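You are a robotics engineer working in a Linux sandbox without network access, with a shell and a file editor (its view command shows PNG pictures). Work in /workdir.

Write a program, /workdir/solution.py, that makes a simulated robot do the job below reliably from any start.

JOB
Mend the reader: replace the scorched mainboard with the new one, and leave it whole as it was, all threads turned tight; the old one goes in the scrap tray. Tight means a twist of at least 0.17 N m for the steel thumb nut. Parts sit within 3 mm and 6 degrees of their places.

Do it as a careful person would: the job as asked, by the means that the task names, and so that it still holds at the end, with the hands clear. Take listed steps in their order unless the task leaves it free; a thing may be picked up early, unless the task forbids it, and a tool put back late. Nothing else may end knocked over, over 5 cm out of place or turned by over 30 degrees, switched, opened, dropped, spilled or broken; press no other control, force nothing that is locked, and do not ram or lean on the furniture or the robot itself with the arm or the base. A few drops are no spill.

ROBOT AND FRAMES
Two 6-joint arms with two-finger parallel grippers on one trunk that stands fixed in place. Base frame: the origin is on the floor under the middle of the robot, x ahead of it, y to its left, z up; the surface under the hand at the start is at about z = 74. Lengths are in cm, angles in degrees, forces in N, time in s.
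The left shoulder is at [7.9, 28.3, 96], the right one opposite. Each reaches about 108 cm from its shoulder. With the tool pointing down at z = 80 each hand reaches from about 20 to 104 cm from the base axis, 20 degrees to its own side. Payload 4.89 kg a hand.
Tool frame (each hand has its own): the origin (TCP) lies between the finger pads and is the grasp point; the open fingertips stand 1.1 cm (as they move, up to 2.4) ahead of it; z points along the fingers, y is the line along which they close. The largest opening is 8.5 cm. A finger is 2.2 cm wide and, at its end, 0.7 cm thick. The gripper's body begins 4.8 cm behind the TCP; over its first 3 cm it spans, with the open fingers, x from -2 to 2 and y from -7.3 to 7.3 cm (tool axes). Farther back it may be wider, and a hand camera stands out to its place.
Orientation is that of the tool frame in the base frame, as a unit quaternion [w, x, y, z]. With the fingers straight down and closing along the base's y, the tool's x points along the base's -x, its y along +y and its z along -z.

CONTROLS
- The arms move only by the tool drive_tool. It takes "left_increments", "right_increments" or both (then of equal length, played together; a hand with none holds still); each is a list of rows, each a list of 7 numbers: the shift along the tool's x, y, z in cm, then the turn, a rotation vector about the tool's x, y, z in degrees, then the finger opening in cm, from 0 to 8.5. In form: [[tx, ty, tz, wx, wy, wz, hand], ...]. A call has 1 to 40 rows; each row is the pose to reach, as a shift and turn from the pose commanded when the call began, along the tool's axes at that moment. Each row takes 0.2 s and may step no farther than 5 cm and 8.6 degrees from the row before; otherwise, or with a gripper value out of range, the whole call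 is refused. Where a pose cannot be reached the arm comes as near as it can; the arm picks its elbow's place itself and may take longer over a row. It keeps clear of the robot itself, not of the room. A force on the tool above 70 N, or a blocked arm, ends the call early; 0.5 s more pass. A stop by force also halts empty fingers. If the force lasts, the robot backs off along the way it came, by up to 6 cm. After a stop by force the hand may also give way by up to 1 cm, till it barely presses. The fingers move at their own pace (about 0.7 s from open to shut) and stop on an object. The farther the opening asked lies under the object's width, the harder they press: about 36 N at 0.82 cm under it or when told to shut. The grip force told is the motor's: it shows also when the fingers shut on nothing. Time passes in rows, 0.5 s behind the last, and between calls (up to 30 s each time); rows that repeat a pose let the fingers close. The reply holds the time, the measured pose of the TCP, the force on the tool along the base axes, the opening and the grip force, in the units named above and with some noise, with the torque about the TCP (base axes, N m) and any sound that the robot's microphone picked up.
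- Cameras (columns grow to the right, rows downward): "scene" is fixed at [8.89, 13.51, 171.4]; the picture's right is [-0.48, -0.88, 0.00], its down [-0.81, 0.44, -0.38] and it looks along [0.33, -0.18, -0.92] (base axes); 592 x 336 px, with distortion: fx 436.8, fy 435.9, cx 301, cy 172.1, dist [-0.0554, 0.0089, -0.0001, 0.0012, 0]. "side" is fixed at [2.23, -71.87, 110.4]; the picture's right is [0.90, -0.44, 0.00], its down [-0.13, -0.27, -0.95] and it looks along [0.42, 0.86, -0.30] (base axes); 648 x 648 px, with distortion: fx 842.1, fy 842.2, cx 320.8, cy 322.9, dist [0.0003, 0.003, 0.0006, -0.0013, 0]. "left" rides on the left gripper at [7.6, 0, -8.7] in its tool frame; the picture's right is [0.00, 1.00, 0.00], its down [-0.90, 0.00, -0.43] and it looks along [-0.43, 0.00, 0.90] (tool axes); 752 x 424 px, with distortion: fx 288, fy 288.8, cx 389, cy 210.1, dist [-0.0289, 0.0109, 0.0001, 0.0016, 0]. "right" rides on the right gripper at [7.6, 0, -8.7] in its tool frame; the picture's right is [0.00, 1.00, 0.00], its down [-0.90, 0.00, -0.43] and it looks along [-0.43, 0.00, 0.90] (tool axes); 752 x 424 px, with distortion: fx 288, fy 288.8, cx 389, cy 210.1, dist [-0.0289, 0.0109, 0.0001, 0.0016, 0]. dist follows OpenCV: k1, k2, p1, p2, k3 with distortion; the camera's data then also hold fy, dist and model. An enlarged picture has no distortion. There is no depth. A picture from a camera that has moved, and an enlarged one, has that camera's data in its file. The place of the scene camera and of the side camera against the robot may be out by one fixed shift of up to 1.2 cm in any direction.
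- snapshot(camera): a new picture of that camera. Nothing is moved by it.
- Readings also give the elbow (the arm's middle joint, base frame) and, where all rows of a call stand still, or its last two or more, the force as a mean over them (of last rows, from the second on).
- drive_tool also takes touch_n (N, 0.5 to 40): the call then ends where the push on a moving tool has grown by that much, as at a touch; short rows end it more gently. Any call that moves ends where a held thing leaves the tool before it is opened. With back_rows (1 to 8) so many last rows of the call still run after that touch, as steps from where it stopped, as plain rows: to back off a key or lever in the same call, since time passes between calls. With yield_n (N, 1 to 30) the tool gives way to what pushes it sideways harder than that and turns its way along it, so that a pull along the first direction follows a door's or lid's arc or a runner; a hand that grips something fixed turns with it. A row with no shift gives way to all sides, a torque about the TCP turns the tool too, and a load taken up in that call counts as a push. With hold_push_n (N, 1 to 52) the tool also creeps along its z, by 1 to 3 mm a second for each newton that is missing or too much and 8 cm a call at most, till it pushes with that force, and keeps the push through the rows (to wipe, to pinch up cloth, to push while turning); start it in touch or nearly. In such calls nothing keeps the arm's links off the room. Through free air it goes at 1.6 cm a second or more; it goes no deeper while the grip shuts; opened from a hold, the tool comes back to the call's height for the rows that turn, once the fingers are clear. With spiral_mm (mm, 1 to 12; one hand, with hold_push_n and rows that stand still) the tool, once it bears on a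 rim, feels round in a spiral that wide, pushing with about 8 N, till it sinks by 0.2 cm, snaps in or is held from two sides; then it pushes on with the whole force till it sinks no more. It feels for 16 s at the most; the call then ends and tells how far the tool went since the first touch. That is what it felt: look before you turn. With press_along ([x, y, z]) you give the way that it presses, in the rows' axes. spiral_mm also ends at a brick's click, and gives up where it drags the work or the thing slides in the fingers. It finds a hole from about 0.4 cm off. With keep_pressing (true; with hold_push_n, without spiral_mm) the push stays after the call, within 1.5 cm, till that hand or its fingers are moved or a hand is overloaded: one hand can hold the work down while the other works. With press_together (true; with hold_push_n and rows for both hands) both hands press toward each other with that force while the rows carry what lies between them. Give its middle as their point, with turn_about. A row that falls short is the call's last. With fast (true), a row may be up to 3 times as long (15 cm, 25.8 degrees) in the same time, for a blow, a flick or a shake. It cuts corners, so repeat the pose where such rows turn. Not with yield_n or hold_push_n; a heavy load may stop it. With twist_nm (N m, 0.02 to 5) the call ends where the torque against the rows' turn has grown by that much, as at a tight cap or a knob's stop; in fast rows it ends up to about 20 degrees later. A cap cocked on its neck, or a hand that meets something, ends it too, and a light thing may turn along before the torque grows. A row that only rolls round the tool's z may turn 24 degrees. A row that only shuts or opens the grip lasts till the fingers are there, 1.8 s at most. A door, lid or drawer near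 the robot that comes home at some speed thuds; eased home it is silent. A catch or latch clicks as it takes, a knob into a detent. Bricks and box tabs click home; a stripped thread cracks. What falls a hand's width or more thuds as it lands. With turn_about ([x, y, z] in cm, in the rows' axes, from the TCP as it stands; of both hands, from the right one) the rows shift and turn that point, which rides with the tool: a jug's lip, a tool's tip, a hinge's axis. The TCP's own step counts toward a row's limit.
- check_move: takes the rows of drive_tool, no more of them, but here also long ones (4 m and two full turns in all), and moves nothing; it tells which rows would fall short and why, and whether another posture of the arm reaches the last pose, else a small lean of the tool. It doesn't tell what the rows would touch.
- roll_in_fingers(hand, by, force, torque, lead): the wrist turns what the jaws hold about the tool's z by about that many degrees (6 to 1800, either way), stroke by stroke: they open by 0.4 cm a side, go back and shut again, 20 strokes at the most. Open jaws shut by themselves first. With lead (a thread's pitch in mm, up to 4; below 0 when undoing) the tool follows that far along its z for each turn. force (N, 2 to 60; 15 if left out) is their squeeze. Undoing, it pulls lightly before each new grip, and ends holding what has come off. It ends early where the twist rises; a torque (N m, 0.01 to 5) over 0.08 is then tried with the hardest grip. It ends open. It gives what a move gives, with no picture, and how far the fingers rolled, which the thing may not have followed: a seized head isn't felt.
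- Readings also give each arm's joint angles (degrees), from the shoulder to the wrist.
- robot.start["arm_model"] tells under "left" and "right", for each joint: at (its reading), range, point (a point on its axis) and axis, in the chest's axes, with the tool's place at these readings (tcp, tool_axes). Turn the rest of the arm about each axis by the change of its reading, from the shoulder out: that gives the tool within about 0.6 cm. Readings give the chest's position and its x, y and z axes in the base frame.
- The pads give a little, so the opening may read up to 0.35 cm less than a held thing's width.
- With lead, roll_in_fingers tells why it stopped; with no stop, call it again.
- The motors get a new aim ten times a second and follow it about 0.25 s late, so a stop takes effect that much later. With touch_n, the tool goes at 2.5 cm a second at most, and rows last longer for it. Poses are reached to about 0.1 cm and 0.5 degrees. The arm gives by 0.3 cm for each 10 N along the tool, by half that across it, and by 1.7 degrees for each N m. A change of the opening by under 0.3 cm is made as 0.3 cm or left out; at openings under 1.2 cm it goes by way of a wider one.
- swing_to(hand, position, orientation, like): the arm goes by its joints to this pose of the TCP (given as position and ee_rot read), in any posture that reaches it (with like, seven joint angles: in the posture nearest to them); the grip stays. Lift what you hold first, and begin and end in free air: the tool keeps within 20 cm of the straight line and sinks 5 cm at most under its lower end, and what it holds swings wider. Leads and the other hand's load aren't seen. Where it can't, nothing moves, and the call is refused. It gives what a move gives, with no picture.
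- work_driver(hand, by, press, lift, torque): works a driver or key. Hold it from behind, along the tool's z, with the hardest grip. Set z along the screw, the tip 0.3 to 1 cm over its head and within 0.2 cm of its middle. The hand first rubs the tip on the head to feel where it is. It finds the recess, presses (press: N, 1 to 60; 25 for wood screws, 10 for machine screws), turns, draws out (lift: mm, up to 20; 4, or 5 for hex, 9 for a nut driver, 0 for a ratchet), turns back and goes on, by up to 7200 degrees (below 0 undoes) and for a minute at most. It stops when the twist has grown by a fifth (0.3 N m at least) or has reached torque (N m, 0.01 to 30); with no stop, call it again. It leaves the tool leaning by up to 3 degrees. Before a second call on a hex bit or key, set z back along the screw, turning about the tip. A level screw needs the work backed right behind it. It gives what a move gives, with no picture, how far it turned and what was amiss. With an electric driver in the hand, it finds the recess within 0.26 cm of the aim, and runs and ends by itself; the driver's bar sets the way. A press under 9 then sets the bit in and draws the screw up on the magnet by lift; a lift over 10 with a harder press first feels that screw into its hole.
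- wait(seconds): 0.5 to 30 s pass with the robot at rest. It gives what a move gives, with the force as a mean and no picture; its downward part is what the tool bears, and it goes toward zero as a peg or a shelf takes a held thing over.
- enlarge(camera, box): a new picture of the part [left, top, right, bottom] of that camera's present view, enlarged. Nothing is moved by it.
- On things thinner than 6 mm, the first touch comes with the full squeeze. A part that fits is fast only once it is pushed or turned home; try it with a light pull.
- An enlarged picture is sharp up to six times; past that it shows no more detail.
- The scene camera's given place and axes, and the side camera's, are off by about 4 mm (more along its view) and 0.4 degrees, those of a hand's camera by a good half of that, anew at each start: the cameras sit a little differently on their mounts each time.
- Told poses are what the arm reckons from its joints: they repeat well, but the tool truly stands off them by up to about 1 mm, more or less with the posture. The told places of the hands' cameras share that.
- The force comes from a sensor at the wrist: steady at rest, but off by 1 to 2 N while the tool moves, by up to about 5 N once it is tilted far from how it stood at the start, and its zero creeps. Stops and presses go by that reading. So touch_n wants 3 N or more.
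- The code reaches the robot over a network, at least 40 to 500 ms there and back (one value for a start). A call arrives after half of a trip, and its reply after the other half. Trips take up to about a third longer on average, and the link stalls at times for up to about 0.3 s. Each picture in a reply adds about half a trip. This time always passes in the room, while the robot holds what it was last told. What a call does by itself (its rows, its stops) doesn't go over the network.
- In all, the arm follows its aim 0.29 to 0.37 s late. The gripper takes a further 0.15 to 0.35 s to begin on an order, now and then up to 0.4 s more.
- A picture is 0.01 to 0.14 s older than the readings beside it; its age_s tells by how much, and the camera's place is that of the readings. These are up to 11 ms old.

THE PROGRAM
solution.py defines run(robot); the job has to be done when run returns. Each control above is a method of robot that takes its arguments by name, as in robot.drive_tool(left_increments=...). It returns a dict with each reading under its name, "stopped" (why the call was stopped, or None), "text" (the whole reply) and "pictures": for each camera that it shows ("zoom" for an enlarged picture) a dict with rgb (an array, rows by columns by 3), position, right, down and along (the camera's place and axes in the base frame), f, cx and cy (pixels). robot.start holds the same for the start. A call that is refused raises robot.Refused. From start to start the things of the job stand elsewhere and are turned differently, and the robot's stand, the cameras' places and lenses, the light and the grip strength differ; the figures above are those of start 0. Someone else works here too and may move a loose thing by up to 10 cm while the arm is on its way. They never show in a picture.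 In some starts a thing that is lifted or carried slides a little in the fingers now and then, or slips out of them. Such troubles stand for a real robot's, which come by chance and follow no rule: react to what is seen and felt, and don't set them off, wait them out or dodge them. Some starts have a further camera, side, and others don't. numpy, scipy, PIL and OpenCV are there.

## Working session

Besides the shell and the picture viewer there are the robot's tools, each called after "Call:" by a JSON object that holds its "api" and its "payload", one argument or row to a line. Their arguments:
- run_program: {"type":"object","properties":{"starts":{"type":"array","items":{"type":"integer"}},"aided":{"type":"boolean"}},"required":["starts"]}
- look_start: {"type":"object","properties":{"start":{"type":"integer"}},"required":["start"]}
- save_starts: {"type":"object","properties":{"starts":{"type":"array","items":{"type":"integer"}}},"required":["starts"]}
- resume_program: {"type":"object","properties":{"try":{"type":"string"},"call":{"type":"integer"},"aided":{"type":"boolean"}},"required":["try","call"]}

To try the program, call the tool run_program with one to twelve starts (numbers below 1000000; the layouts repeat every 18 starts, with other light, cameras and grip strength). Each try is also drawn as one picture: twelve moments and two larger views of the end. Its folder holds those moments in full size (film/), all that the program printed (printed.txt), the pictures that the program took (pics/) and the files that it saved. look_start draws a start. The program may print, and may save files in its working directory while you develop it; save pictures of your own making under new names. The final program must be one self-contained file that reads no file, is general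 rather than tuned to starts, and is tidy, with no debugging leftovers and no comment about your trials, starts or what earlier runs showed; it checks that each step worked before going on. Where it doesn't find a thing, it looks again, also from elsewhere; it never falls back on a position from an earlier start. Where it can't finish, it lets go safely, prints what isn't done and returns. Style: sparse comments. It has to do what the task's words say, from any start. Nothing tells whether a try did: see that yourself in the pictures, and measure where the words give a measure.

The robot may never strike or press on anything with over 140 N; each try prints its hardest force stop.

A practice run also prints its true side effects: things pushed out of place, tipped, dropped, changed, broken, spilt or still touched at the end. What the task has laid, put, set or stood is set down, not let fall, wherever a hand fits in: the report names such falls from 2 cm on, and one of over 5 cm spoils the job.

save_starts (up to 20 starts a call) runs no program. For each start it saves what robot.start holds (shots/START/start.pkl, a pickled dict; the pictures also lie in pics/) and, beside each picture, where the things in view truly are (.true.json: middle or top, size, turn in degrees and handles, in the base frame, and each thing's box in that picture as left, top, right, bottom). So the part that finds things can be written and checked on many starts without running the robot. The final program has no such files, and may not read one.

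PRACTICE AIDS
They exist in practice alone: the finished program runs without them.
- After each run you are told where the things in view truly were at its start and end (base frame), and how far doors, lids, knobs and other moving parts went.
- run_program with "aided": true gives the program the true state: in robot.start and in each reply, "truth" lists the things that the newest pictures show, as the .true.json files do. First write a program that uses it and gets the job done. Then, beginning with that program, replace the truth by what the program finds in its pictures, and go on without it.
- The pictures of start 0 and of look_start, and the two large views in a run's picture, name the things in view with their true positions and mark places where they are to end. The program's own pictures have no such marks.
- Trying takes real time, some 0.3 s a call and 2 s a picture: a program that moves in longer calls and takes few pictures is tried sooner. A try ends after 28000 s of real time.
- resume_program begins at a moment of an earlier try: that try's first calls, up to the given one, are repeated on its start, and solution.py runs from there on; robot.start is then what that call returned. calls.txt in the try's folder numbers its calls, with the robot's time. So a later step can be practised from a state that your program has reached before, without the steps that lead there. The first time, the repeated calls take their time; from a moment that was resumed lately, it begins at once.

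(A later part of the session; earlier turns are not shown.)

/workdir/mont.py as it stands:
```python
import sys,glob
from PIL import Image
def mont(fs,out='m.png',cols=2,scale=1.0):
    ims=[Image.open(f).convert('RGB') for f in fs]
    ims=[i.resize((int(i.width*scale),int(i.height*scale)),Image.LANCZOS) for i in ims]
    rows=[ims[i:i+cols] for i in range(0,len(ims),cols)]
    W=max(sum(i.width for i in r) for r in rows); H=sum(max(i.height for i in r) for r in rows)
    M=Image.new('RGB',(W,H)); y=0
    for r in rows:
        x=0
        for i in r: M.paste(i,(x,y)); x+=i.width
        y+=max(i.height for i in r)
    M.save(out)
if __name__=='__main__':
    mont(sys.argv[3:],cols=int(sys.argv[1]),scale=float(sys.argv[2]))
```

View /workdir/m.png

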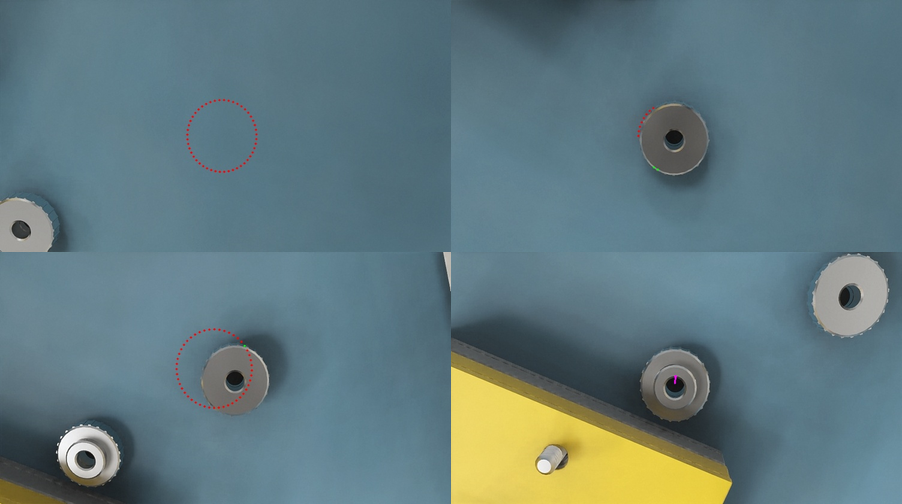

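```bash
cd /workdir/dev; cat build.py; cat dbg*.py 2>/dev/null | head -220; ls
```

```text
import sys
parts=''.join(open('/workdir/dev/%s.py'%n).read() for n in ('p0_head','p1_vision','p2_parts','p3_arm','p4_job'))
a=sys.argv[1:]
if a and a[0]=='final': open('/workdir/solution.py','w').write(parts)
else:
    o=dict(x.split('=') for x in a)
    res=(('/workdir/runs/'+o['run'],int(o['step'])) if 'run' in o else None)
    open('/workdir/solution.py','w').write(parts+'\nRESUME=%r\nSTOP=%s\nDROPS=%s\nDROPSTEPS=%s\nSEED=%s\n'%(res,o.get('stop','None'),o.get('drops',0),o.get('dropsteps','range(11)'),o.get('seed',0))+open('/workdir/dev/dbg.py').read())


# ================================================================ DEBUG (not in the final build)
import pickle as _pk, time as _time, os as _os
_N = {'calls': 0, 'clock': 0.0, 'pic': 0}
_LOG = open('log.txt', 'w')
def _log(*a):
    print('[%4d %6.1f]' % (_N['calls'], _N['clock']), *a, file=_LOG, flush=True)
def _ps(p):
    return 'None' if p is None else '(%.2f %.2f %.2f y%.1f t%.1f)' % (*p[:3, 3], heading(p), tilt(p))
class _Robot:
    def __init__(s, r): s.r, s.start, s.Refused = r, r.start, r.Refused
    def __getattr__(s, n):
        f = getattr(s.r, n)
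        def g(**k):
            out = f(**k); _N['calls'] += 1; _N['clock'] = out.get('clock', _N['clock']); _N['last'] = out
            return out
        return g
_drive = Arm.drive
def _d(self, rows, **o):
    try:
        return _drive(self, rows, **o)
    finally:
        r = _N.get('last', {})
        extra = [l for l in r.get('text', '').split('\n') if not l.startswith(('left', 'right', 'chest', 'clock', 'stop'))]
        _log('   ', self.side[0], len(rows), {k: v for k, v in o.items() if k != 'press_along'} or '', self.pose[:3, 3].round(2), 'w%.0f t%.1f' % (self.wrist_angle(self.pose), 180 - tilt(self.pose)), 'gap', self.gap, self.squeeze,
             'F', r.get(self.side + '_force'), 'T', r.get(self.side + '_torque'), (r.get('stopped') or '')[:90], extra or '')
Arm.drive = _d
_refine = refine
def refine(views, shape, guess, freedom=LEVEL, reach=0.9):
    pose, share = _refine(views, shape, guess, freedom, reach)
    if not _N.get('quiet'): _log('      refine', 'level' if freedom is LEVEL else 'loose' if freedom is LOOSE else 'held', reach, _ps(pose), '%.2f' % share)
    _N['fit'] = (views[0], shape, pose)
    return pose, share
def _draw(tag, view, shape, pose):
    im = np.clip(view.rgb, 0, 255).astype('u1').copy()
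    m = trace(view, shape, pose, 0.08)
    if shape is NUT and tilt(pose) > 1:
        cv2.arrowedLine(im, *[tuple(int(c) for c in p) for p in view.project(apply(pose, [UP, 3 * UP]))], (255, 0, 255), 2)
    elif len(m):
        for p, e, w, s in zip(view.project(apply(pose, m[:, :3])), misfit(view, m, pose), m[:, 8], m[:, 7]):
            cv2.circle(im, (int(p[0] * 16), int(p[1] * 16)), 20, (0, 255, 0) if abs(e) < max(0.045, 1 / s) and w > 0.4 else (255, 0, 0), -1, cv2.LINE_AA, 4)
    cv2.imwrite('v%04d_%s.jpg' % (_N['calls'], tag), im[..., ::-1])
_look = Arm.look
def _l(self, points=None, at_load=False):
    v = _look(self, points, at_load)
    _N['view'] = v
    return v
Arm.look = _l
def _keep(tag, view, guess, mount):
    d = dict(view.__dict__); d['rgb'] = cv2.imencode('.jpg', np.clip(view.rgb, 0, 255).astype('u1'), [1, 97])[1]
    _pk.dump((d, guess), open('k%04d_%s.pkl' % (_N['calls'], tag), 'wb'))
def _wrapm(name, before=None, after=None):
    f = getattr(Job, name)
    def g(self, *a, **k):
        _log(name, *[getattr(x, 'name', getattr(x, 'side', '')) for x in a])
        if before: before(self, *a)
        try:
            out = f(self, *a, **k)
        except Trouble as t:
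            _log('TROUBLE in', name, t)
            if name == 'gauge': _draw('gaugefail', *_N['fit'])
            raise
        if after: after(self, out, *a)
        return out
    setattr(Job, name, g)
def _am(self, out, arm, thing, guess, anyhow=False):
    _log('   ->', thing.name, _ps(out), 'from', _ps(guess), 'anyhow' * anyhow)
    tag = thing.name.split()[-1] + 'A' * anyhow
    _draw(tag + ('' if out is not None else '_none'), _N['view'], thing.shape, out if out is not None else guess); _keep(tag, _N['view'], guess, arm.mount)
_wrapm('measure', after=_am)
def _bg(self, arm): _N['hold'] = arm.hold
def _ag(self, out, arm):
    d = inverse(_N['hold']) @ arm.hold
    _log('   -> hold change', d[:3, 3].round(2), rotvec(d[:3, :3]).round(1)); _draw('held', *_N['fit']); _keep('held' + arm.load.name.split()[-1], _N['view'], _N['view'].tool @ _N['hold'], arm.mount)
_wrapm('gauge', _bg, _ag)
_wrapm('calibrate', after=lambda s, o, arm, t: _log('   -> mount', arm.mount.round(3), _ps(t.pose)))
_wrapm('survey', after=lambda s, o: _log('   ->', 'leaflet', _ps(s.bench.leaflet), *[(t.name, _ps(t.pose)) for t in (s.cover, s.tray, s.new)]))
def _ar(s, o, p):
    _log('   ->', _ps(p.spot)); cv2.imwrite('free.png', cv2.resize(s.bench.free[::-1, ::-1].astype('u1') * 255, None, fx=4, fy=4, interpolation=0))
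_wrapm('reserve_spot', after=_ar)
_wrapm('choose', after=lambda s, o, p, *a: _log('   ->', o[0].side, 'MAKESHIFT' * o[1].makeshift, o[1].tool[:3, 3].round(2), 'w%.0f t%.0f' % (o[0].wrist_angle(o[1].tool), 180 - tilt(o[1].tool)), 'width %.2f cost %.1f crowd %.1f sink %.2f stretch %.1f room %.1f' % (o[1].width, o[1].cost, s.crowding(p, o[1].tool, o[1].width), s.sinking(p, o[1].tool, o[1].width, 0.1), o[0].stretch(o[1].tool), o[0].room(o[1].tool))))
_wrapm('insert', before=lambda s, arm, tool: _log('   -> tool', tool[:3, 3].round(2)))
for _n in ('find', 'reach_round', 'pick', 'set_down', 'wiggle', 'unscrew', 'screw_down', 'turn_tight', 'lay_aside', 'withdraw', 'orient_boards', 'park', 'scrap', 'fit', 'fasten'):
    _wrapm(_n)
_search = search
def search(view, shape, centre, radius, z, count=3):
    out = _search(view, shape, centre, radius, z, count)
    _log('      search', radius, z, *['%s %.2f' % (_ps(p), s) for p, s in out])
    return out
def _state(job):
    return dict(things=[{k: v for k, v in t.__dict__.items() if k in ('pose', 'spot', 'seat', 'mount')} for t in job.bench.things],
                arms=[{k: v for k, v in a.__dict__.items() if k in ('mount', 'calibrated', 'gain', 'opening', 'free_opening')} for a in job.arms],
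                leaflet=job.bench.leaflet, free=job.bench.free, outline=job.bench.outline, pictures=job.robot.start['pictures'])
_steps = Job.steps
_ARMED = {'rows': None, 'left': 0}
def _arm_drop(s, arm, part, goals):
    _ARMED['rows'] = None
    if _ARMED['left'] > 0 and not part.astray:
        _ARMED['left'] -= 1; _ARMED['rows'] = int(_N['rng'].integers(6, 50))
_wrapm('pick', before=_arm_drop)
_d0 = Arm.drive
def _dd(self, rows, **o):
    if self.load and _ARMED['rows'] is not None and not self.load.astray and 'hold_push_n' not in o:
        k = _ARMED['rows']; _ARMED['rows'] -= len(rows)
        if k < len(rows):
            _ARMED['rows'] = None; print('DROP', self.load.name, 'call', _N['calls']); _log('DROP', self.load.name, k, 'of', len(rows))
            rows = [[*r[:6], self.gap + 0.4 if i >= k else r[6]] for i, r in enumerate(rows[:k + 8])]
            rows += [rows[-1]] * min(3, 40 - len(rows))
    return _d0(self, rows, **o)
Arm.drive = _dd
def _s(self):
    out = []
    for i, (name, f) in enumerate(_steps(self)):
        def g(i=i, name=name, f=f):
            if i:
                self.arms[0].read(self.robot.wait(seconds=0.5))
                _pk.dump(_state(self), open('state%d.pkl' % i, 'wb'))
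            _log('=====', i, name); print('step', i, name, 'call', _N['calls'], 'clock', _N['clock'])
            _ARMED.update(left=DROPS * (i in DROPSTEPS), rows=None)
            f()
        out.append((name, g))
    if RESUME:
        st = _pk.load(open(RESUME[0] + '/state%d.pkl' % RESUME[1], 'rb'))
        for t, d in zip(self.bench.things, st['things']): t.__dict__.update(d)
        for a, d in zip(self.arms, st['arms']): a.__dict__.update(d)
        self.bench.leaflet, self.bench.free, self.bench.outline = st['leaflet'], st['free'], st['outline']
        out = out[RESUME[1]:]
    return out[:STOP]
Job.steps = _s
_run = run
def run(robot):
    r = _Robot(robot); _N['rng'] = np.random.default_rng(int(abs(robot.start['pictures']['scene']['position'][0]) * 1000) + SEED if not RESUME else SEED)
    if RESUME:
        r.start = dict(robot.start); r.start['pictures'] = _pk.load(open(RESUME[0] + '/state%d.pkl' % RESUME[1], 'rb'))['pictures']
    _run(r)
    print('calls', _N['calls'], 'clock', _N['clock'], 'cpu %.0f' % _time.process_time())
import sys
src=open('/workdir/dev/mock.py').read()
src=src.replace("ims=[]","""_pp=Job.parking_pose
def pp(s,arm):
    sp=arm.load.spot; g=_pp(s,arm); p=arm.load
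    print('  park',p.name,None if sp is None else (sp[:2,3].round(1),round(heading(sp))),g[:2,3].round(1),round(heading(g)),'cost0 %.1f'%s.strain(arm,p.spot,arm.hold),'w %.0f'%arm.wrist_angle(p.spot@inverse(arm.hold)), 'room %.1f'%arm.room(p.spot@inverse(arm.hold)))
    return g
Job.parking_pose=pp
ims=[]""")
exec(src)
build.py
bundle.py
d008.pkl
d010.pkl
dbg.py
dbgmock.py
dl.npy
e.py
e1.py
e2.py
e3.py
e4.py
e5.py
e6.py
e7.py
e8.py
e9.py
ed.py
exp1.py
exp2.py
geo.py
kl.py
lib0.py
m1.txt
m2.txt
mock.py
mount0.npy
p0_head.py
p1_vision.py
p2_parts.py
p3_arm.py
p4_job.py
rec.py
rect.py
t1.py
t10.py
t11.py
t12.py
t13.py
t14.py
t15.py
t2.py
t3.py
t4.py
t5.py
t6.py
t7.py
t8.py
t9.py
truth.py
vt.py
```

```bash
cd /workdir/runs; for s in 63 69 73 78; do echo "== $s"; grep -n "Trying" 021_start$s/printed.txt; grep "TROUBLE" 021_start$s/log.txt | cut -c1-120 | uniq -w 7; done; grep -v "refine\|choose" 021_start73/log.txt | cut -c1-175 | grep -B32 -A30 -m1 "could not be made out"
```

```text
== 63
8:Trying again: the new board slipped from the fingers.
9:Trying again: the new board slipped from the fingers.
[ 173  417.7] TROUBLE in pick the new board slipped from the fingers
[ 186  443.0] TROUBLE in pick the new board slipped from the fingers
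== 69
4:Trying again: the second thumb nut slipped from the fingers.
11:Trying again: the cover slipped from the fingers.
12:Trying again: the reader is out of reach with the cover.
15:Trying again: the second thumb nut slipped from the fingers.
[ 245  596.1] TROUBLE in pick the cover slipped from the fingers
[ 261  624.4] TROUBLE in insert the reader is out of reach with the cover
[ 377  895.0] TROUBLE in pick the second thumb nut slipped from the fingers
== 73
3:Trying again: the first thumb nut could not be made out in the fingers.
4:Trying again: the first thumb nut could not be made out in the fingers.
6:Trying again: the second thumb nut slipped from the fingers.
[  45  141.5] TROUBLE in gauge the first thumb nut could not be made out in the fingers
[  49  146.7] TROUBLE in gauge the first thumb nut could not be made out in the fingers
[  91  276.8] TROUBLE in pick the second thumb nut slipped from the fingers
== 78
3:Trying again: the first thumb nut slipped from the fingers.
[  43  119.9] TROUBLE in pick the first thumb nut slipped from the fingers
[  18   42.8] pick left first thumb nut 
[  18   42.8] reach_round left first thumb nut 
[  18   42.8]    -> left  [61.46  4.04 80.92] w-86 t0 width 2.38 cost 0.0 crowd 0.0 sink 0.00 stretch 56.6 room 15.1
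[  19   46.2]     l 4  [61.44  4.04 82.69] w-86 t0.2 gap 3.48 0.0 F [0.2, 0.1, 0.3] T [-0.01, 0.03, 0.03]  
[  19   46.2] measure left first thumb nut 
[  20   46.2]    -> first thumb nut (61.49 4.08 78.00 y70.9 t0.0) from (61.46 4.04 78.00 y70.9 t0.0) 
[  21   48.2]     l 2  [61.54  4.1  82.7 ] w-86 t0.2 gap 3.48 0.1 F [-0.3, 0.4, 0.0] T [-0.06, -0.05, 0.03]  
[  22   49.6]     l 2  [61.44  4.05 82.7 ] w-87 t0.4 gap 3.48 0.0 F [-0.3, 0.2, 0.0] T [-0.03, -0.04, 0.03]  
[  23   52.4]     l 9 {'touch_n': 5} [61.53  4.08 80.96] w-86 t0.2 gap 3.48 0.1 F [-0.2, 0.0, 0.0] T [0.0, -0.04, 0.03]  
[  23   52.4] unscrew left first thumb nut
[  24   56.4]     l 7  [61.5   4.07 80.98] w-160 t0.2 gap 2.32 31.4 F [1.1, -2.8, 0.2] T [0.02, -0.05, -0.07]  
[  26   61.5]     l 1  [61.5   4.11 80.98] w-125 t0.2 gap 2.32 31.6 F [-0.6, 0.1, 2.6] T [-0.08, -0.01, 0.01]  
[  26   61.5]     l 14 {'hold_push_n': 10} [61.5   4.11 80.98] w-125 t0.2 gap 2.32 31.6 F [-0.6, 0.1, 2.6] T [-0.08, -0.01, 0.01]  
[  27   65.5]     l 5  [61.5   4.1  80.85] w-160 t0.2 gap 2.36 39.5 F [0.3, 0.1, 0.4] T [-0.02, 0.07, 0.04]  
[  28   69.4]     l 14  [61.49  4.1  80.93] w160 t0.1 gap 2.36 39.0 F [0.6, 0.2, -0.4] T [-0.01, 0.06, 0.0]  
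[  29   75.4]     l 17  [61.53  4.1  80.98] w-160 t0.4 gap 2.36 39.6 F [0.1, 0.6, -0.1] T [-0.08, 0.03, 0.02]  
[  30   79.2]     l 14  [61.52  4.11 81.08] w160 t0.1 gap 2.36 38.9 F [0.3, -0.3, 0.1] T [-0.01, 0.0, 0.0]  
[  31   86.2]     l 17  [61.52  4.15 81.12] w-160 t0.2 gap 2.4 39.0 F [-0.4, 0.1, -0.7] T [-0.01, -0.04, 0.02]  
[  32   90.0]     l 14  [61.51  4.11 81.19] w160 t0.2 gap 2.4 39.4 F [0.2, 0.8, 0.0] T [-0.08, -0.05, -0.01]  
[  33   96.2]     l 17  [61.52  4.11 81.22] w-160 t0.3 gap 2.36 38.2 F [-0.3, -0.3, -0.3] T [0.04, -0.02, 0.04]  
[  34  100.0]     l 14  [61.5   4.11 81.31] w160 t0.3 gap 2.36 39.0 F [0.3, 0.6, -0.1] T [-0.08, -0.02, -0.01]  
[  35  106.7]     l 17  [61.53  4.11 81.27] w-160 t0.3 gap 2.36 39.3 F [-0.5, -0.1, 0.4] T [0.0, -0.08, 0.01]  
[  36  110.5]     l 14  [61.51  4.09 81.36] w160 t0.3 gap 2.36 39.8 F [0.5, 0.3, 0.0] T [-0.02, 0.02, 0.01]  
[  37  116.8]     l 17  [61.54  4.11 81.36] w-160 t0.2 gap 2.4 39.4 F [-0.5, 0.6, -0.3] T [-0.09, -0.07, 0.01]  
[  38  120.7]     l 14  [61.49  4.09 81.48] w160 t0.2 gap 2.4 38.7 F [0.0, 0.1, -0.2] T [-0.01, -0.02, -0.02]  
[  39  122.7]     l 6 {'touch_n': 3} [61.49  4.09 81.48] w160 t0.2 gap 2.4 39.5 F [-0.8, 0.3, -1.0] T [-0.01, -0.03, -0.01] stopped in row 4 (left hand): the force on the tool
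[  40  128.9]     l 17  [61.51  4.1  81.46] w-160 t0.0 gap 2.36 39.3 F [-0.5, 0.5, -0.1] T [-0.04, -0.09, 0.04]  
[  41  132.7]     l 14  [61.5   4.11 81.52] w160 t0.2 gap 2.36 38.9 F [-0.4, -0.1, -0.2] T [0.0, -0.04, 0.0]  
[  42  134.9]     l 6 {'touch_n': 3} [61.5   4.12 82.05] w160 t0.1 gap 2.36 39.2 F [-0.5, 0.0, -0.7] T [0.0, -0.08, 0.01]  
[  43  136.8]     l 4 {'touch_n': 7} [61.48  4.12 83.2 ] w160 t0.2 gap 2.36 39.1 F [-0.2, -0.2, -0.6] T [0.04, -0.03, 0.02]  
[  44  141.5]     l 18  [44.28 35.18 83.15] w139 t0.1 gap 2.32 39.0 F [-0.3, -0.4, -0.6] T [0.06, -0.05, 0.02]  
[  44  141.5] gauge left
[  45  141.5] TROUBLE in gauge the first thumb nut could not be made out in the fingers
[  45  141.5] withdraw
[  46  143.8]     l 3  [44.27 35.12 83.25] w139 t0.1 gap 2.32 38.6 F [0.0, 0.0, -1.1] T [0.0, -0.02, 0.03]  
[  47  145.0]     r 1  [ 42.01 -27.01 101.96] w-3 t0.1 gap 8.52 0.2 F [-0.1, 0.1, -0.1] T [0.0, 0.0, 0.0]  
[  48  146.7]     l 3  [44.38 35.18 83.23] w139 t0.1 gap 2.32 39.5 F [0.0, 0.1, -1.0] T [-0.01, -0.01, 0.02]  
[  48  146.7] gauge left
[  49  146.7] TROUBLE in gauge the first thumb nut could not be made out in the fingers
[  49  146.7] withdraw
[  50  148.6]     l 1  [44.38 35.18 83.23] w139 t0.1 gap 2.32 39.2 F [-0.2, -0.1, -0.9] T [0.01, -0.05, 0.02]  
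[  51  149.8]     r 1  [ 42.01 -27.01 101.96] w-3 t0.1 gap 8.52 0.1 F [0.1, 0.2, -0.3] T [-0.02, 0.04, 0.0]  
[  51  149.8] lay_aside left
[  51  149.8] set_down left 
[  52  151.7]     l 4  [48.04 32.99 83.2 ] w143 t0.6 gap 2.32 39.1 F [-0.4, 0.8, -0.6] T [-0.12, -0.05, 0.01]  
[  53  155.1]     l 12 {'touch_n': 5} [48.03 33.04 79.39] w143 t0.2 gap 2.32 39.2 F [-0.2, 0.7, -0.1] T [-0.09, -0.05, 0.01]  
[  54  160.7]     l 40 {'touch_n': 4} [48.02 33.04 77.04] w143 t0.2 gap 2.32 39.1 F [0.2, 0.6, 0.8] T [-0.12, 0.01, 0.02] stopped in row 23 (left hand): the force on the tool 
[  55  162.4]     l 1  [48.02 33.03 77.04] w143 t0.6 gap 3.52 0.1 F [0.0, 0.1, -0.4] T [-0.01, 0.0, 0.02]  
[  56  164.8]     l 7  [47.92 33.06 88.16] w143 t0.5 gap 3.52 0.2 F [-0.1, 0.3, -1.0] T [-0.05, -0.02, 0.01]  
[  56  164.8]    -> left  [48.   33.   76.92] w141 t0 width 2.38 cost 0.0 crowd 0.0 sink 0.00 stretch 31.2 room 8.2
[  56  164.8] find left first thumb nut 
[  57  166.6]     l 4  [43.92 35.62 88.06] w136 t0.2 gap 3.52 0.1 F [-0.2, -0.2, -0.2] T [0.03, -0.03, 0.02]  
[  57  166.6] measure left first thumb nut  
[  59  173.3]     l 24  [51.34 36.7  88.13] w37 t0.4 gap 3.52 0.0 F [-1.3, 0.0, -0.1] T [-0.01, -0.18, 0.01]  
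[  60  173.3]    -> first thumb nut (47.97 33.19 74.00 y0.0 t0.0) from (48.00 33.00 74.00 y12.0 t0.0) anyhow
[  61  175.9] ===== 2 take off the second thumb nut
[  61  175.9] park second thumb nut
[  61  175.9]    -> left  [65.46 15.61 80.92] w38 t0 width 2.38 cost 0.0 crowd 0.0 sink 0.00 stretch 54.4 room 13.2
[  61  175.9] find left cover 
[  62  179.7]     l 13  [63.88  9.99 86.13] w43 t0.3 gap 3.52 0.0 F [-0.3, 0.3, -0.4] T [-0.04, -0.05, 0.01]  
[  62  179.7] measure left cover  
[  63  179.7]    -> cover (63.48 9.93 76.00 y70.7 t0.0) from (63.47 9.85 76.00 y70.9 t0.0) 
[  63  179.7] measure left second thumb nut 
```

```bash
cd /workdir/runs; grep -A6 "gauge left" 021_start73/log.txt | head -20 | cut -c1-150; ls 021_start73/v00[4-6]* ; for d in 021_start*; do echo -n "$d "; grep "refine held" $d/log.txt | awk '{printf "%s ", $NF}'; echo; done; cd /workdir; python mont.py 2 0.6 runs/021_start73/v0045_gaugefail.jpg runs/021_start73/v0049_gaugefail.jpg $(ls runs/021_start74/v*held.jpg | head -2)
```

```text
[  44  141.5] gauge left
[  45  141.5]       refine held 0.3 (44.16 35.26 80.02 y12.1 t0.2) 0.51
[  45  141.5]       refine held 0.9 (44.16 35.25 80.03 y12.1 t0.2) 0.53
[  45  141.5]       refine held 1.5 (44.15 35.26 80.02 y12.1 t0.2) 0.53
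[  45  141.5] TROUBLE in gauge the first thumb nut could not be made out in the fingers
[  45  141.5] withdraw
[  46  143.8]     l 3  [44.27 35.12 83.25] w139 t0.1 gap 2.32 38.6 F [0.0, 0.0, -1.1] T [0.0, -0.02, 0.03]  
--
[  48  146.7] gauge left
[  49  146.7]       refine held 0.3 (44.26 35.29 80.13 y12.1 t0.2) 0.49
[  49  146.7]       refine held 0.9 (44.26 35.29 80.13 y12.1 t0.2) 0.49
[  49  146.7]       refine held 1.5 (44.25 35.29 80.12 y12.1 t0.2) 0.50
[  49  146.7] TROUBLE in gauge the first thumb nut could not be made out in the fingers
[  49  146.7] withdraw
[  50  148.6]     l 1  [44.38 35.18 83.23] w139 t0.1 gap 2.32 39.2 F [-0.2, -0.1, -0.9] T [0.01, -0.05, 0.02]  
--
[ 106  310.4] gauge left
[ 107  310.4]       refine held 0.3 (51.57 0.09 80.46 y-18.1 t0.3) 0.83
[ 107  310.4]    -> hold change [-0.15 -0.1   0.14] [ 0. -0. -0.]
[ 108  310.4] set_down left 
021_start73/v0045_gaugefail.jpg
021_start73/v0049_gaugefail.jpg
021_start73/v0060_nutA.jpg
021_start73/v0063_cover.jpg
021_start73/v0064_nut_none.jpg
021_start73/v0066_nut.jpg
021_start73/v0068_nut.jpg
021_start63 0.81 0.83 1.00 0.99 1.00 1.00 0.95 1.00 0.82 0.83 
021_start69 0.81 1.00 0.99 0.90 1.00 0.94 0.99 0.95 0.76 0.86 
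021_start70 0.84 0.82 0.99 0.99 0.97 0.99 0.99 1.00 0.82 0.82 
021_start72 0.78 0.81 1.00 0.77 0.96 0.97 0.95 1.00 
021_start73 0.51 0.53 0.53 0.49 0.49 0.50 0.83 1.00 0.99 1.00 1.00 0.96 1.00 0.83 0.83 
021_start74 0.86 0.86 0.99 1.00 0.98 1.00 0.99 1.00 0.80 0.86 
021_start75 0.82 0.86 1.00 0.99 1.00 0.96 0.95 0.99 0.84 0.82 
021_start76 0.87 0.83 0.99 1.00 0.96 0.94 0.98 1.00 0.63 0.84 
021_start77 0.82 0.82 1.00 0.98 0.99 0.98 0.93 1.00 0.79 0.86 
021_start78 0.81 0.78 0.99 1.00 1.00 0.99 1.00 1.00 0.90 0.82 
021_start79 0.88 0.84 0.97 0.97 0.96 0.96 0.95 0.96 0.93 0.76 
021_start80 0.86 0.79 1.00 1.00 1.00 1.00 0.98 1.00 0.84 0.89 
```

View /workdir/m.png

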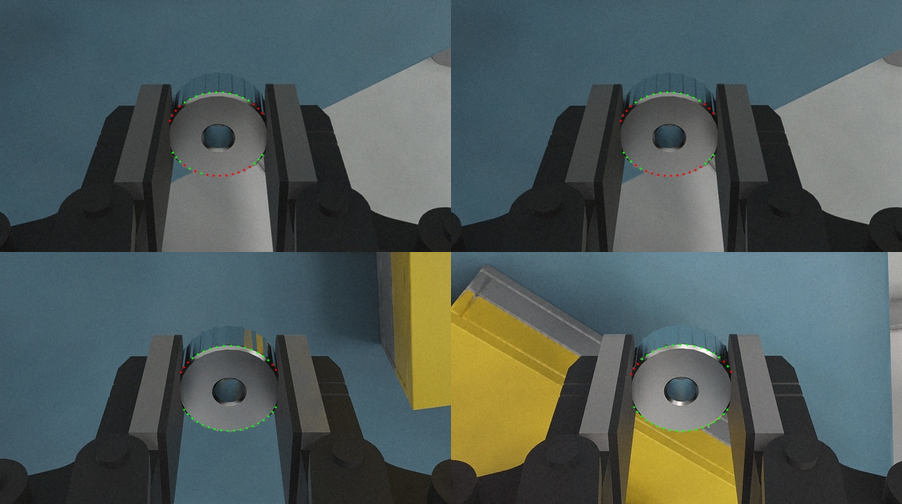

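```bash
cd /workdir/dev; cat p1_vision.py
```

```text
# ---------------------------------------------------------------- pictures

MAT_COLOUR = np.array([0.78, 1.05, 1.17]) * 110
BRIGHT = np.array([0.34, 0.33, 0.33])
YELLOW = np.array([0.5, 0.3, -0.8])
GREEN = np.array([-0.2, 1.2, -1.0])
WARM = np.array([1.2, 0.0, -0.8])
STEEL = np.array([0.8, -0.7, 0.7])
RED = np.array([1.0, -0.5, -0.5])


def white_balance(rgb, otherwise=np.ones(3)):
    pixels = rgb[::2, ::2].reshape(-1, 3).astype(float)
    light = pixels.mean(1)
    mat = pixels[(pixels[:, 2] - pixels[:, 0] > 0.18 * light) & (light > 45)]
    return MAT_COLOUR / np.median(mat, 0) if len(mat) > 0.04 * len(pixels) else otherwise


def ramp(value, low, high):
    return np.clip((value - low) / (high - low), 0, 1)


def colour_classes(rgb):
    light = rgb.mean(-1)
    r, g, b = np.moveaxis(rgb / (light[..., None] + 4), -1, 0)
    yellow = ramp(g - b, 0.45, 0.65) * ramp(light, 30, 50)
    mat = ramp(b - r, 0.16, 0.28) * ramp(light, 35, 50) * ramp(light, 175, 155)
    neutral = ramp(abs(b - r), 0.24, 0.14) * ramp(abs(g - b), 0.2, 0.1)
    return {
        'mat': mat,
        'yellow': yellow,
        'red': ramp(r - g, 0.45, 0.7) * ramp(g - b, -0.12, -0.04),
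        'green': ramp(g - b, 0.06, 0.16) * ramp(r - g, 0.22, 0.12) * (1 - yellow) * ramp(light, 55, 75),
        'dark': ramp(light, 85, 55) * ramp(abs(b - r), 0.4, 0.25),
        'white': neutral * ramp(light, 135, 165),
        'grey': neutral * ramp(light, 35, 55),
        'steel': ramp(abs(b - r), 0.33, 0.2) * ramp(abs(g - b), 0.2, 0.1) * ramp(light, 25, 45),
    }


def shaded(points, eye, pose, boxes):
    """Which points lie behind one of the boxes (given in pose), seen from the eye."""
    hidden = np.zeros(points.shape[:-1], bool)
    local = inverse(pose)
    start = apply(local, eye)
    ray = apply(local, points) - start
    ray[abs(ray) < 1e-9] = 1e-9
    for low, high in boxes:
        a, b = (np.array(low) - start) / ray, (np.array(high) - start) / ray
        enter, leave = np.minimum(a, b).max(-1), np.maximum(a, b).min(-1)
        hidden |= (enter < leave) & (enter < 0.995) & (leave > 0)
    return hidden


class View:
    """A picture with its camera, and the things known to stand in the way."""

    def __init__(self, picture, gain, mount=np.zeros(6), screens=()):
        self.rgb = (picture['rgb'] * gain).astype(np.float32)
        axes = np.stack([picture['right'], picture['down'], picture['along']], 1)
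        self.told = frame(picture['position'], rot=Rotation.from_matrix(axes).as_matrix())
        self.pose = nudged(self.told, mount)
        self.focus = np.array([picture['f'], picture.get('fy', picture['f'])])
        self.centre = np.array([picture['cx'], picture['cy']])
        self.dist = picture.get('dist', np.zeros(5))
        self.screens = list(screens)
        self.size = np.array(self.rgb.shape[1::-1])

    @property
    def eye(self):
        return self.pose[:3, 3]

    def project(self, points, pose=None):
        local = apply(inverse(self.pose if pose is None else pose), points)
        x, y = np.moveaxis(local[..., :2] / np.maximum(local[..., 2:], 0.1), -1, 0)
        k1, k2, p1, p2, k3 = self.dist
        r = np.minimum(x * x + y * y, 3.0)
        scale = 1 + r * (k1 + r * (k2 + r * k3))
        x, y = x * scale + 2 * p1 * x * y + p2 * (r + 2 * x * x), y * scale + p1 * (r + 2 * y * y) + 2 * p2 * x * y
        return np.stack([x, y], -1) * self.focus + self.centre

    def sees(self, points):
        pixels = self.project(points)
        seen = ((pixels > 2) & (pixels < self.size - 3)).all(-1)
        for pose, boxes in self.screens:
            seen &= ~shaded(points, self.eye, pose, boxes)
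        return seen

    def along_ray(self, point, z):
        """The point at height z that is seen in the same place."""
        return self.eye + (point - self.eye) * (z - self.eye[2]) / (point[2] - self.eye[2])

    def colours_at(self, points):
        pixels = self.project(points).astype(np.float32)
        step = np.median(np.linalg.norm(np.diff(pixels, axis=0), axis=-1))
        source = cv2.GaussianBlur(self.rgb, (0, 0), np.clip(0.35 * step, 0.6, 4.0))
        return cv2.remap(source, pixels[..., 0], pixels[..., 1], cv2.INTER_LINEAR)

    def classes_at(self, points):
        """Colour classes at a grid of points, all zero where they are hidden."""
        seen = self.sees(points).astype(np.float32)
        found = {name: np.float32(value) * seen for name, value in colour_classes(self.colours_at(points)).items()}
        return {**found, 'seen': seen, 'hidden': 1 - seen}


def plane_grid(centre, half, step, z):
    xs, ys = (c + np.arange(-h, h + step / 2, step) for c, h in zip(centre, np.broadcast_to(half, 2)))
    x, y = np.meshgrid(xs, ys, indexing='ij')
    return np.stack([x, y, np.full_like(x, z)], -1)


# ---------------------------------------------------------------- edges

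class Edge:
    """Points along a level outline that runs anticlockwise round its face.

    tint: the colour that the face has more of than its surround; wall: depth of the side below it
    (None leaves out the side that faces the camera); reach: how far off it can be told from others.
    """

    def __init__(self, corners, z, tint, wall=0.0, reach=2.0, spacing=0.3, trim=0.2, closed=True):
        corners = np.array(corners, float)
        ends = np.roll(corners, -1, 0)
        points, tangents = [], []
        for a, b in list(zip(corners, ends))[:None if closed else -1]:
            length = np.linalg.norm(b - a)
            count = max(1, int((length - 2 * trim) / spacing))
            for s in trim + (np.arange(count) + 0.5) / count * (length - 2 * trim):
                points.append([*(a + (b - a) * s / length), z])
                tangents.append([*((b - a) / length), 0.0])
        self.points, self.tangents = np.array(points), np.array(tangents)
        self.outward = np.cross(self.tangents, UP)
        self.tint, self.wall, self.reach = tint, wall, reach

    def visible(self, eye):
        facing = ((eye - self.points) * self.outward).sum(1) > 0
        if self.wall is None:
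            return self.points[~facing], self.tangents[~facing]
        return self.points - np.outer(facing, UP) * self.wall, self.tangents


def rectangle(hx, hy, cx=0.0, cy=0.0):
    return [(cx - hx, cy - hy), (cx + hx, cy - hy), (cx + hx, cy + hy), (cx - hx, cy + hy)]


def ring(radius, z, tint, centre=(0, 0), count=24, **options):
    angles = np.arange(count) * 2 * np.pi / count
    corners = np.stack([np.cos(angles), np.sin(angles)], 1) * radius / np.cos(np.pi / count) + centre
    return Edge(corners, z, tint, spacing=9.0, trim=0.0, **options)


def trace(view, shape, pose, reach):
    """Look across each visible edge point for the colour step that belongs to it."""
    eye = apply(inverse(pose), view.eye)
    found = []
    for edge in shape.edges:
        if edge.reach < reach:
            continue
        local, tangents = edge.visible(eye)
        keep = view.sees(apply(pose, local)) & ~shaded(local, eye, np.eye(4), shape.screens)
        if not keep.any():
            continue
        local, tangents = local[keep], tangents[keep]
        pixels = view.project(apply(pose, local))
        along = view.project(apply(pose, local + 0.01 * tangents)) - pixels
        along /= np.linalg.norm(along, axis=1, keepdims=True)
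        normal = np.stack([-along[:, 1], along[:, 0]], 1)
        scale = view.focus[0] / np.linalg.norm(local - eye, axis=1)
        span = max(3.0, reach * float(np.median(scale)))
        blur = max(1.0, span / 14)
        steps = np.arange(-np.ceil(span + 2), np.ceil(span + 2) + 0.1, 0.5)
        grid = (pixels[:, None, None] + normal[:, None, None] * steps[:, None, None]
                + along[:, None, None] * np.linspace(-2, 2, 5)[:, None])
        channel = view.rgb @ edge.tint.astype(np.float32)
        profile = map_coordinates(channel, [grid[..., 1], grid[..., 0]], order=1, mode='nearest').mean(-1)
        drop = -gaussian_filter1d(profile, 2 * blur, axis=1, order=1, mode='nearest') * 5 * blur
        peak = np.zeros_like(drop, bool)
        peak[:, 1:-1] = (drop[:, 1:-1] >= drop[:, :-2]) & (drop[:, 1:-1] > drop[:, 2:])
        merit = np.where(peak, np.sqrt(np.maximum(drop, 0)) * np.exp(-0.5 * (steps / span) ** 2), 0)
        best = np.clip(merit.argmax(1), 1, len(steps) - 2)
        before, top, after = (drop[np.arange(len(best)), best + k] for k in (-1, 0, 1))
        offset = steps[best] + 0.25 * (before - after) / np.minimum(before - 2 * top + after, -1e-6)
        weight = ramp(top, 3, 12) * (merit.max(1) > 0)
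        found.append(np.column_stack([local, pixels + normal * np.nan_to_num(offset)[:, None], normal, scale, weight]))
    return np.vstack(found) if found else np.zeros((0, 9))


def misfit(view, marks, pose, camera=None):
    """Distance, in cm at the part, between traced edges and the model's."""
    pixels = view.project(apply(pose, marks[:, :3]), camera)
    return ((pixels - marks[:, 3:5]) * marks[:, 5:7]).sum(1) / marks[:, 7]


def robust(error, weight, scale):
    return weight * np.sign(error) * np.sqrt(np.log1p((error / scale) ** 2))


def support(view, shape, pose):
    """The share of the visible edge points that the picture bears out, and their number."""
    marks = trace(view, shape, pose, 0.08)
    if len(marks) < 12:
        return 0.0, len(marks)
    near = abs(misfit(view, marks, pose)) < np.maximum(0.045, 1.0 / marks[:, 7])
    return float((near & (marks[:, 8] > 0.4)).mean()), len(marks)


LEVEL = (9, 9, 1e-4, 1e-3, 1e-3, 90)
LOOSE = (9, 9, 2.0, 10, 10, 90)


def refine(views, shape, guess, freedom=LEVEL, reach=0.9):
    """Fit a part's edges; freedom is how far each of the six pose numbers may stray."""
    freedom = np.array(freedom, float)
    pivot = frame(UP * shape.face)
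    x = np.zeros(6)

    def posed(values):
        return nudged(guess @ pivot, values * freedom) @ inverse(pivot)

    for span in [r for r in (1.5, 0.9, 0.5, 0.3) if r <= reach] + [0.2, 0.12, 0.08]:
        marks = [trace(view, shape, posed(x), span) for view in views]
        if sum(len(m) for m in marks) < 12:
            return posed(x), 0.0
        scale = max(0.015, span / 5)

        def errors(values):
            pose = posed(values)
            parts = [robust(misfit(view, m, pose), m[:, 8], scale) for view, m in zip(views, marks)]
            return np.concatenate(parts + [values * 3])

        x = least_squares(errors, x, x_scale='jac', max_nfev=25).x
    shares = np.array([support(view, shape, posed(x)) for view in views])
    return posed(x), float(shares[:, 0] @ shares[:, 1] / max(shares[:, 1].sum(), 1))


def lying_pose(view, shape, guess, anyhow):
    """The pose of a flat thing near the guess, or None; with anyhow, steep slants are tried too."""
    for reach in (0.3, 0.9, 1.5):
        level, level_share = refine([view], shape, levelled(guess, guess[2, 3]), LEVEL, reach)
        pose, share = refine([view], shape, level if tilt(guess) < 2 else guess, LOOSE, 0.3 if level_share > 0.5 else reach)
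        if max(level_share, share) > 0.6:
            break
    if anyhow and max(level_share, share) < 0.85:
        middle = apply(guess, UP * shape.face)
        for roll, pitch, reach in product((0, 20, -20, 45, -45), (0, 20, -20), (0.9, 1.5)):
            slanted = frame(rot=turn(UP * heading(guess)) @ turn([roll, pitch, 0])) @ frame(-UP * shape.face)
            height = max(middle[2], TABLE - apply(slanted, shape.corners)[:, 2].min())
            fit = refine([view], shape, shifted(slanted, view.along_ray(middle, height)), LOOSE, reach)
            if fit[1] > share and apply(fit[0], shape.corners)[:, 2].min() > TABLE - 0.6:
                pose, share = fit
    if max(level_share, share) <= 0.6:
        return None
    same = abs(pose[2, 3] - level[2, 3]) < 0.2 and tilt(pose) < 1.5
    if level_share > 0.6 and (same or level_share > share):
        return level
    return levelled(pose, pose[2, 3]) if tilt(pose) < 1.0 else pose


def fit_mount(views, shape, guess):
    """Find how a hand camera really sits, from views of one part lying level at a known height."""
    spread = np.array([9, 9, 90, 0.3, 0.3, 0.3, 0.3, 0.3, 0.3])
    x = np.zeros(9)
    for span in (0.9, 0.5, 0.2, 0.12, 0.08):
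        marks = [trace(view, shape, guess @ frame([*x[:2], 0], x[2]), span) for view in views]

        def errors(values):
            pose = guess @ frame([*values[:2], 0], values[2])
            parts = [robust(misfit(view, m, pose, nudged(view.told, values[3:])), m[:, 8], max(0.015, span / 5))
                     for view, m in zip(views, marks)]
            return np.concatenate(parts + [values / spread * 2])

        x = least_squares(errors, x, x_scale='jac', max_nfev=25).x
        for view in views:
            view.pose = nudged(view.told, x[3:])
    pose = guess @ frame([*x[:2], 0], x[2])
    return x[3:], pose, min(support(view, shape, pose)[0] for view in views)


def search(view, shape, centre, radius, z, count=3):
    """Places near the centre where the colours match a part lying level with its foot at z."""
    step = shape.grain if np.max(radius) < 25 else 1.5 * shape.grain
    half = int(np.ceil(shape.radius / step)) + 5
    grid = plane_grid(centre[:2], np.array(radius) + half * step, step, z + shape.face)
    classes = view.classes_at(grid)
    local = plane_grid((0, 0), half * step, step, 0.0)
    best, yaws = np.full(grid.shape[:2], -9.0), np.zeros(grid.shape[:2])
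    for yaw in np.arange(0, shape.period, 6.0):
        x, y, _ = np.moveaxis(local @ turn(UP * yaw), -1, 0)
        score = 0
        for name, weight, region in shape.patches:
            mask = region(x, y).astype(np.float32)
            score = score + weight * cv2.filter2D(classes[name], -1, mask / mask.sum(), borderType=cv2.BORDER_CONSTANT)
        yaws[score > best] = yaw
        best = np.maximum(best, score)
    best, yaws, grid = (a[half:-half, half:-half] for a in (best, yaws, grid))
    places = []
    for _ in range(count):
        at = np.unravel_index(best.argmax(), best.shape)
        places.append((frame([*grid[at][:2], z], yaws[at]), float(best[at])))
        best[np.linalg.norm(grid - grid[at], axis=-1) < 0.7 * shape.radius] = -9
    return places
```

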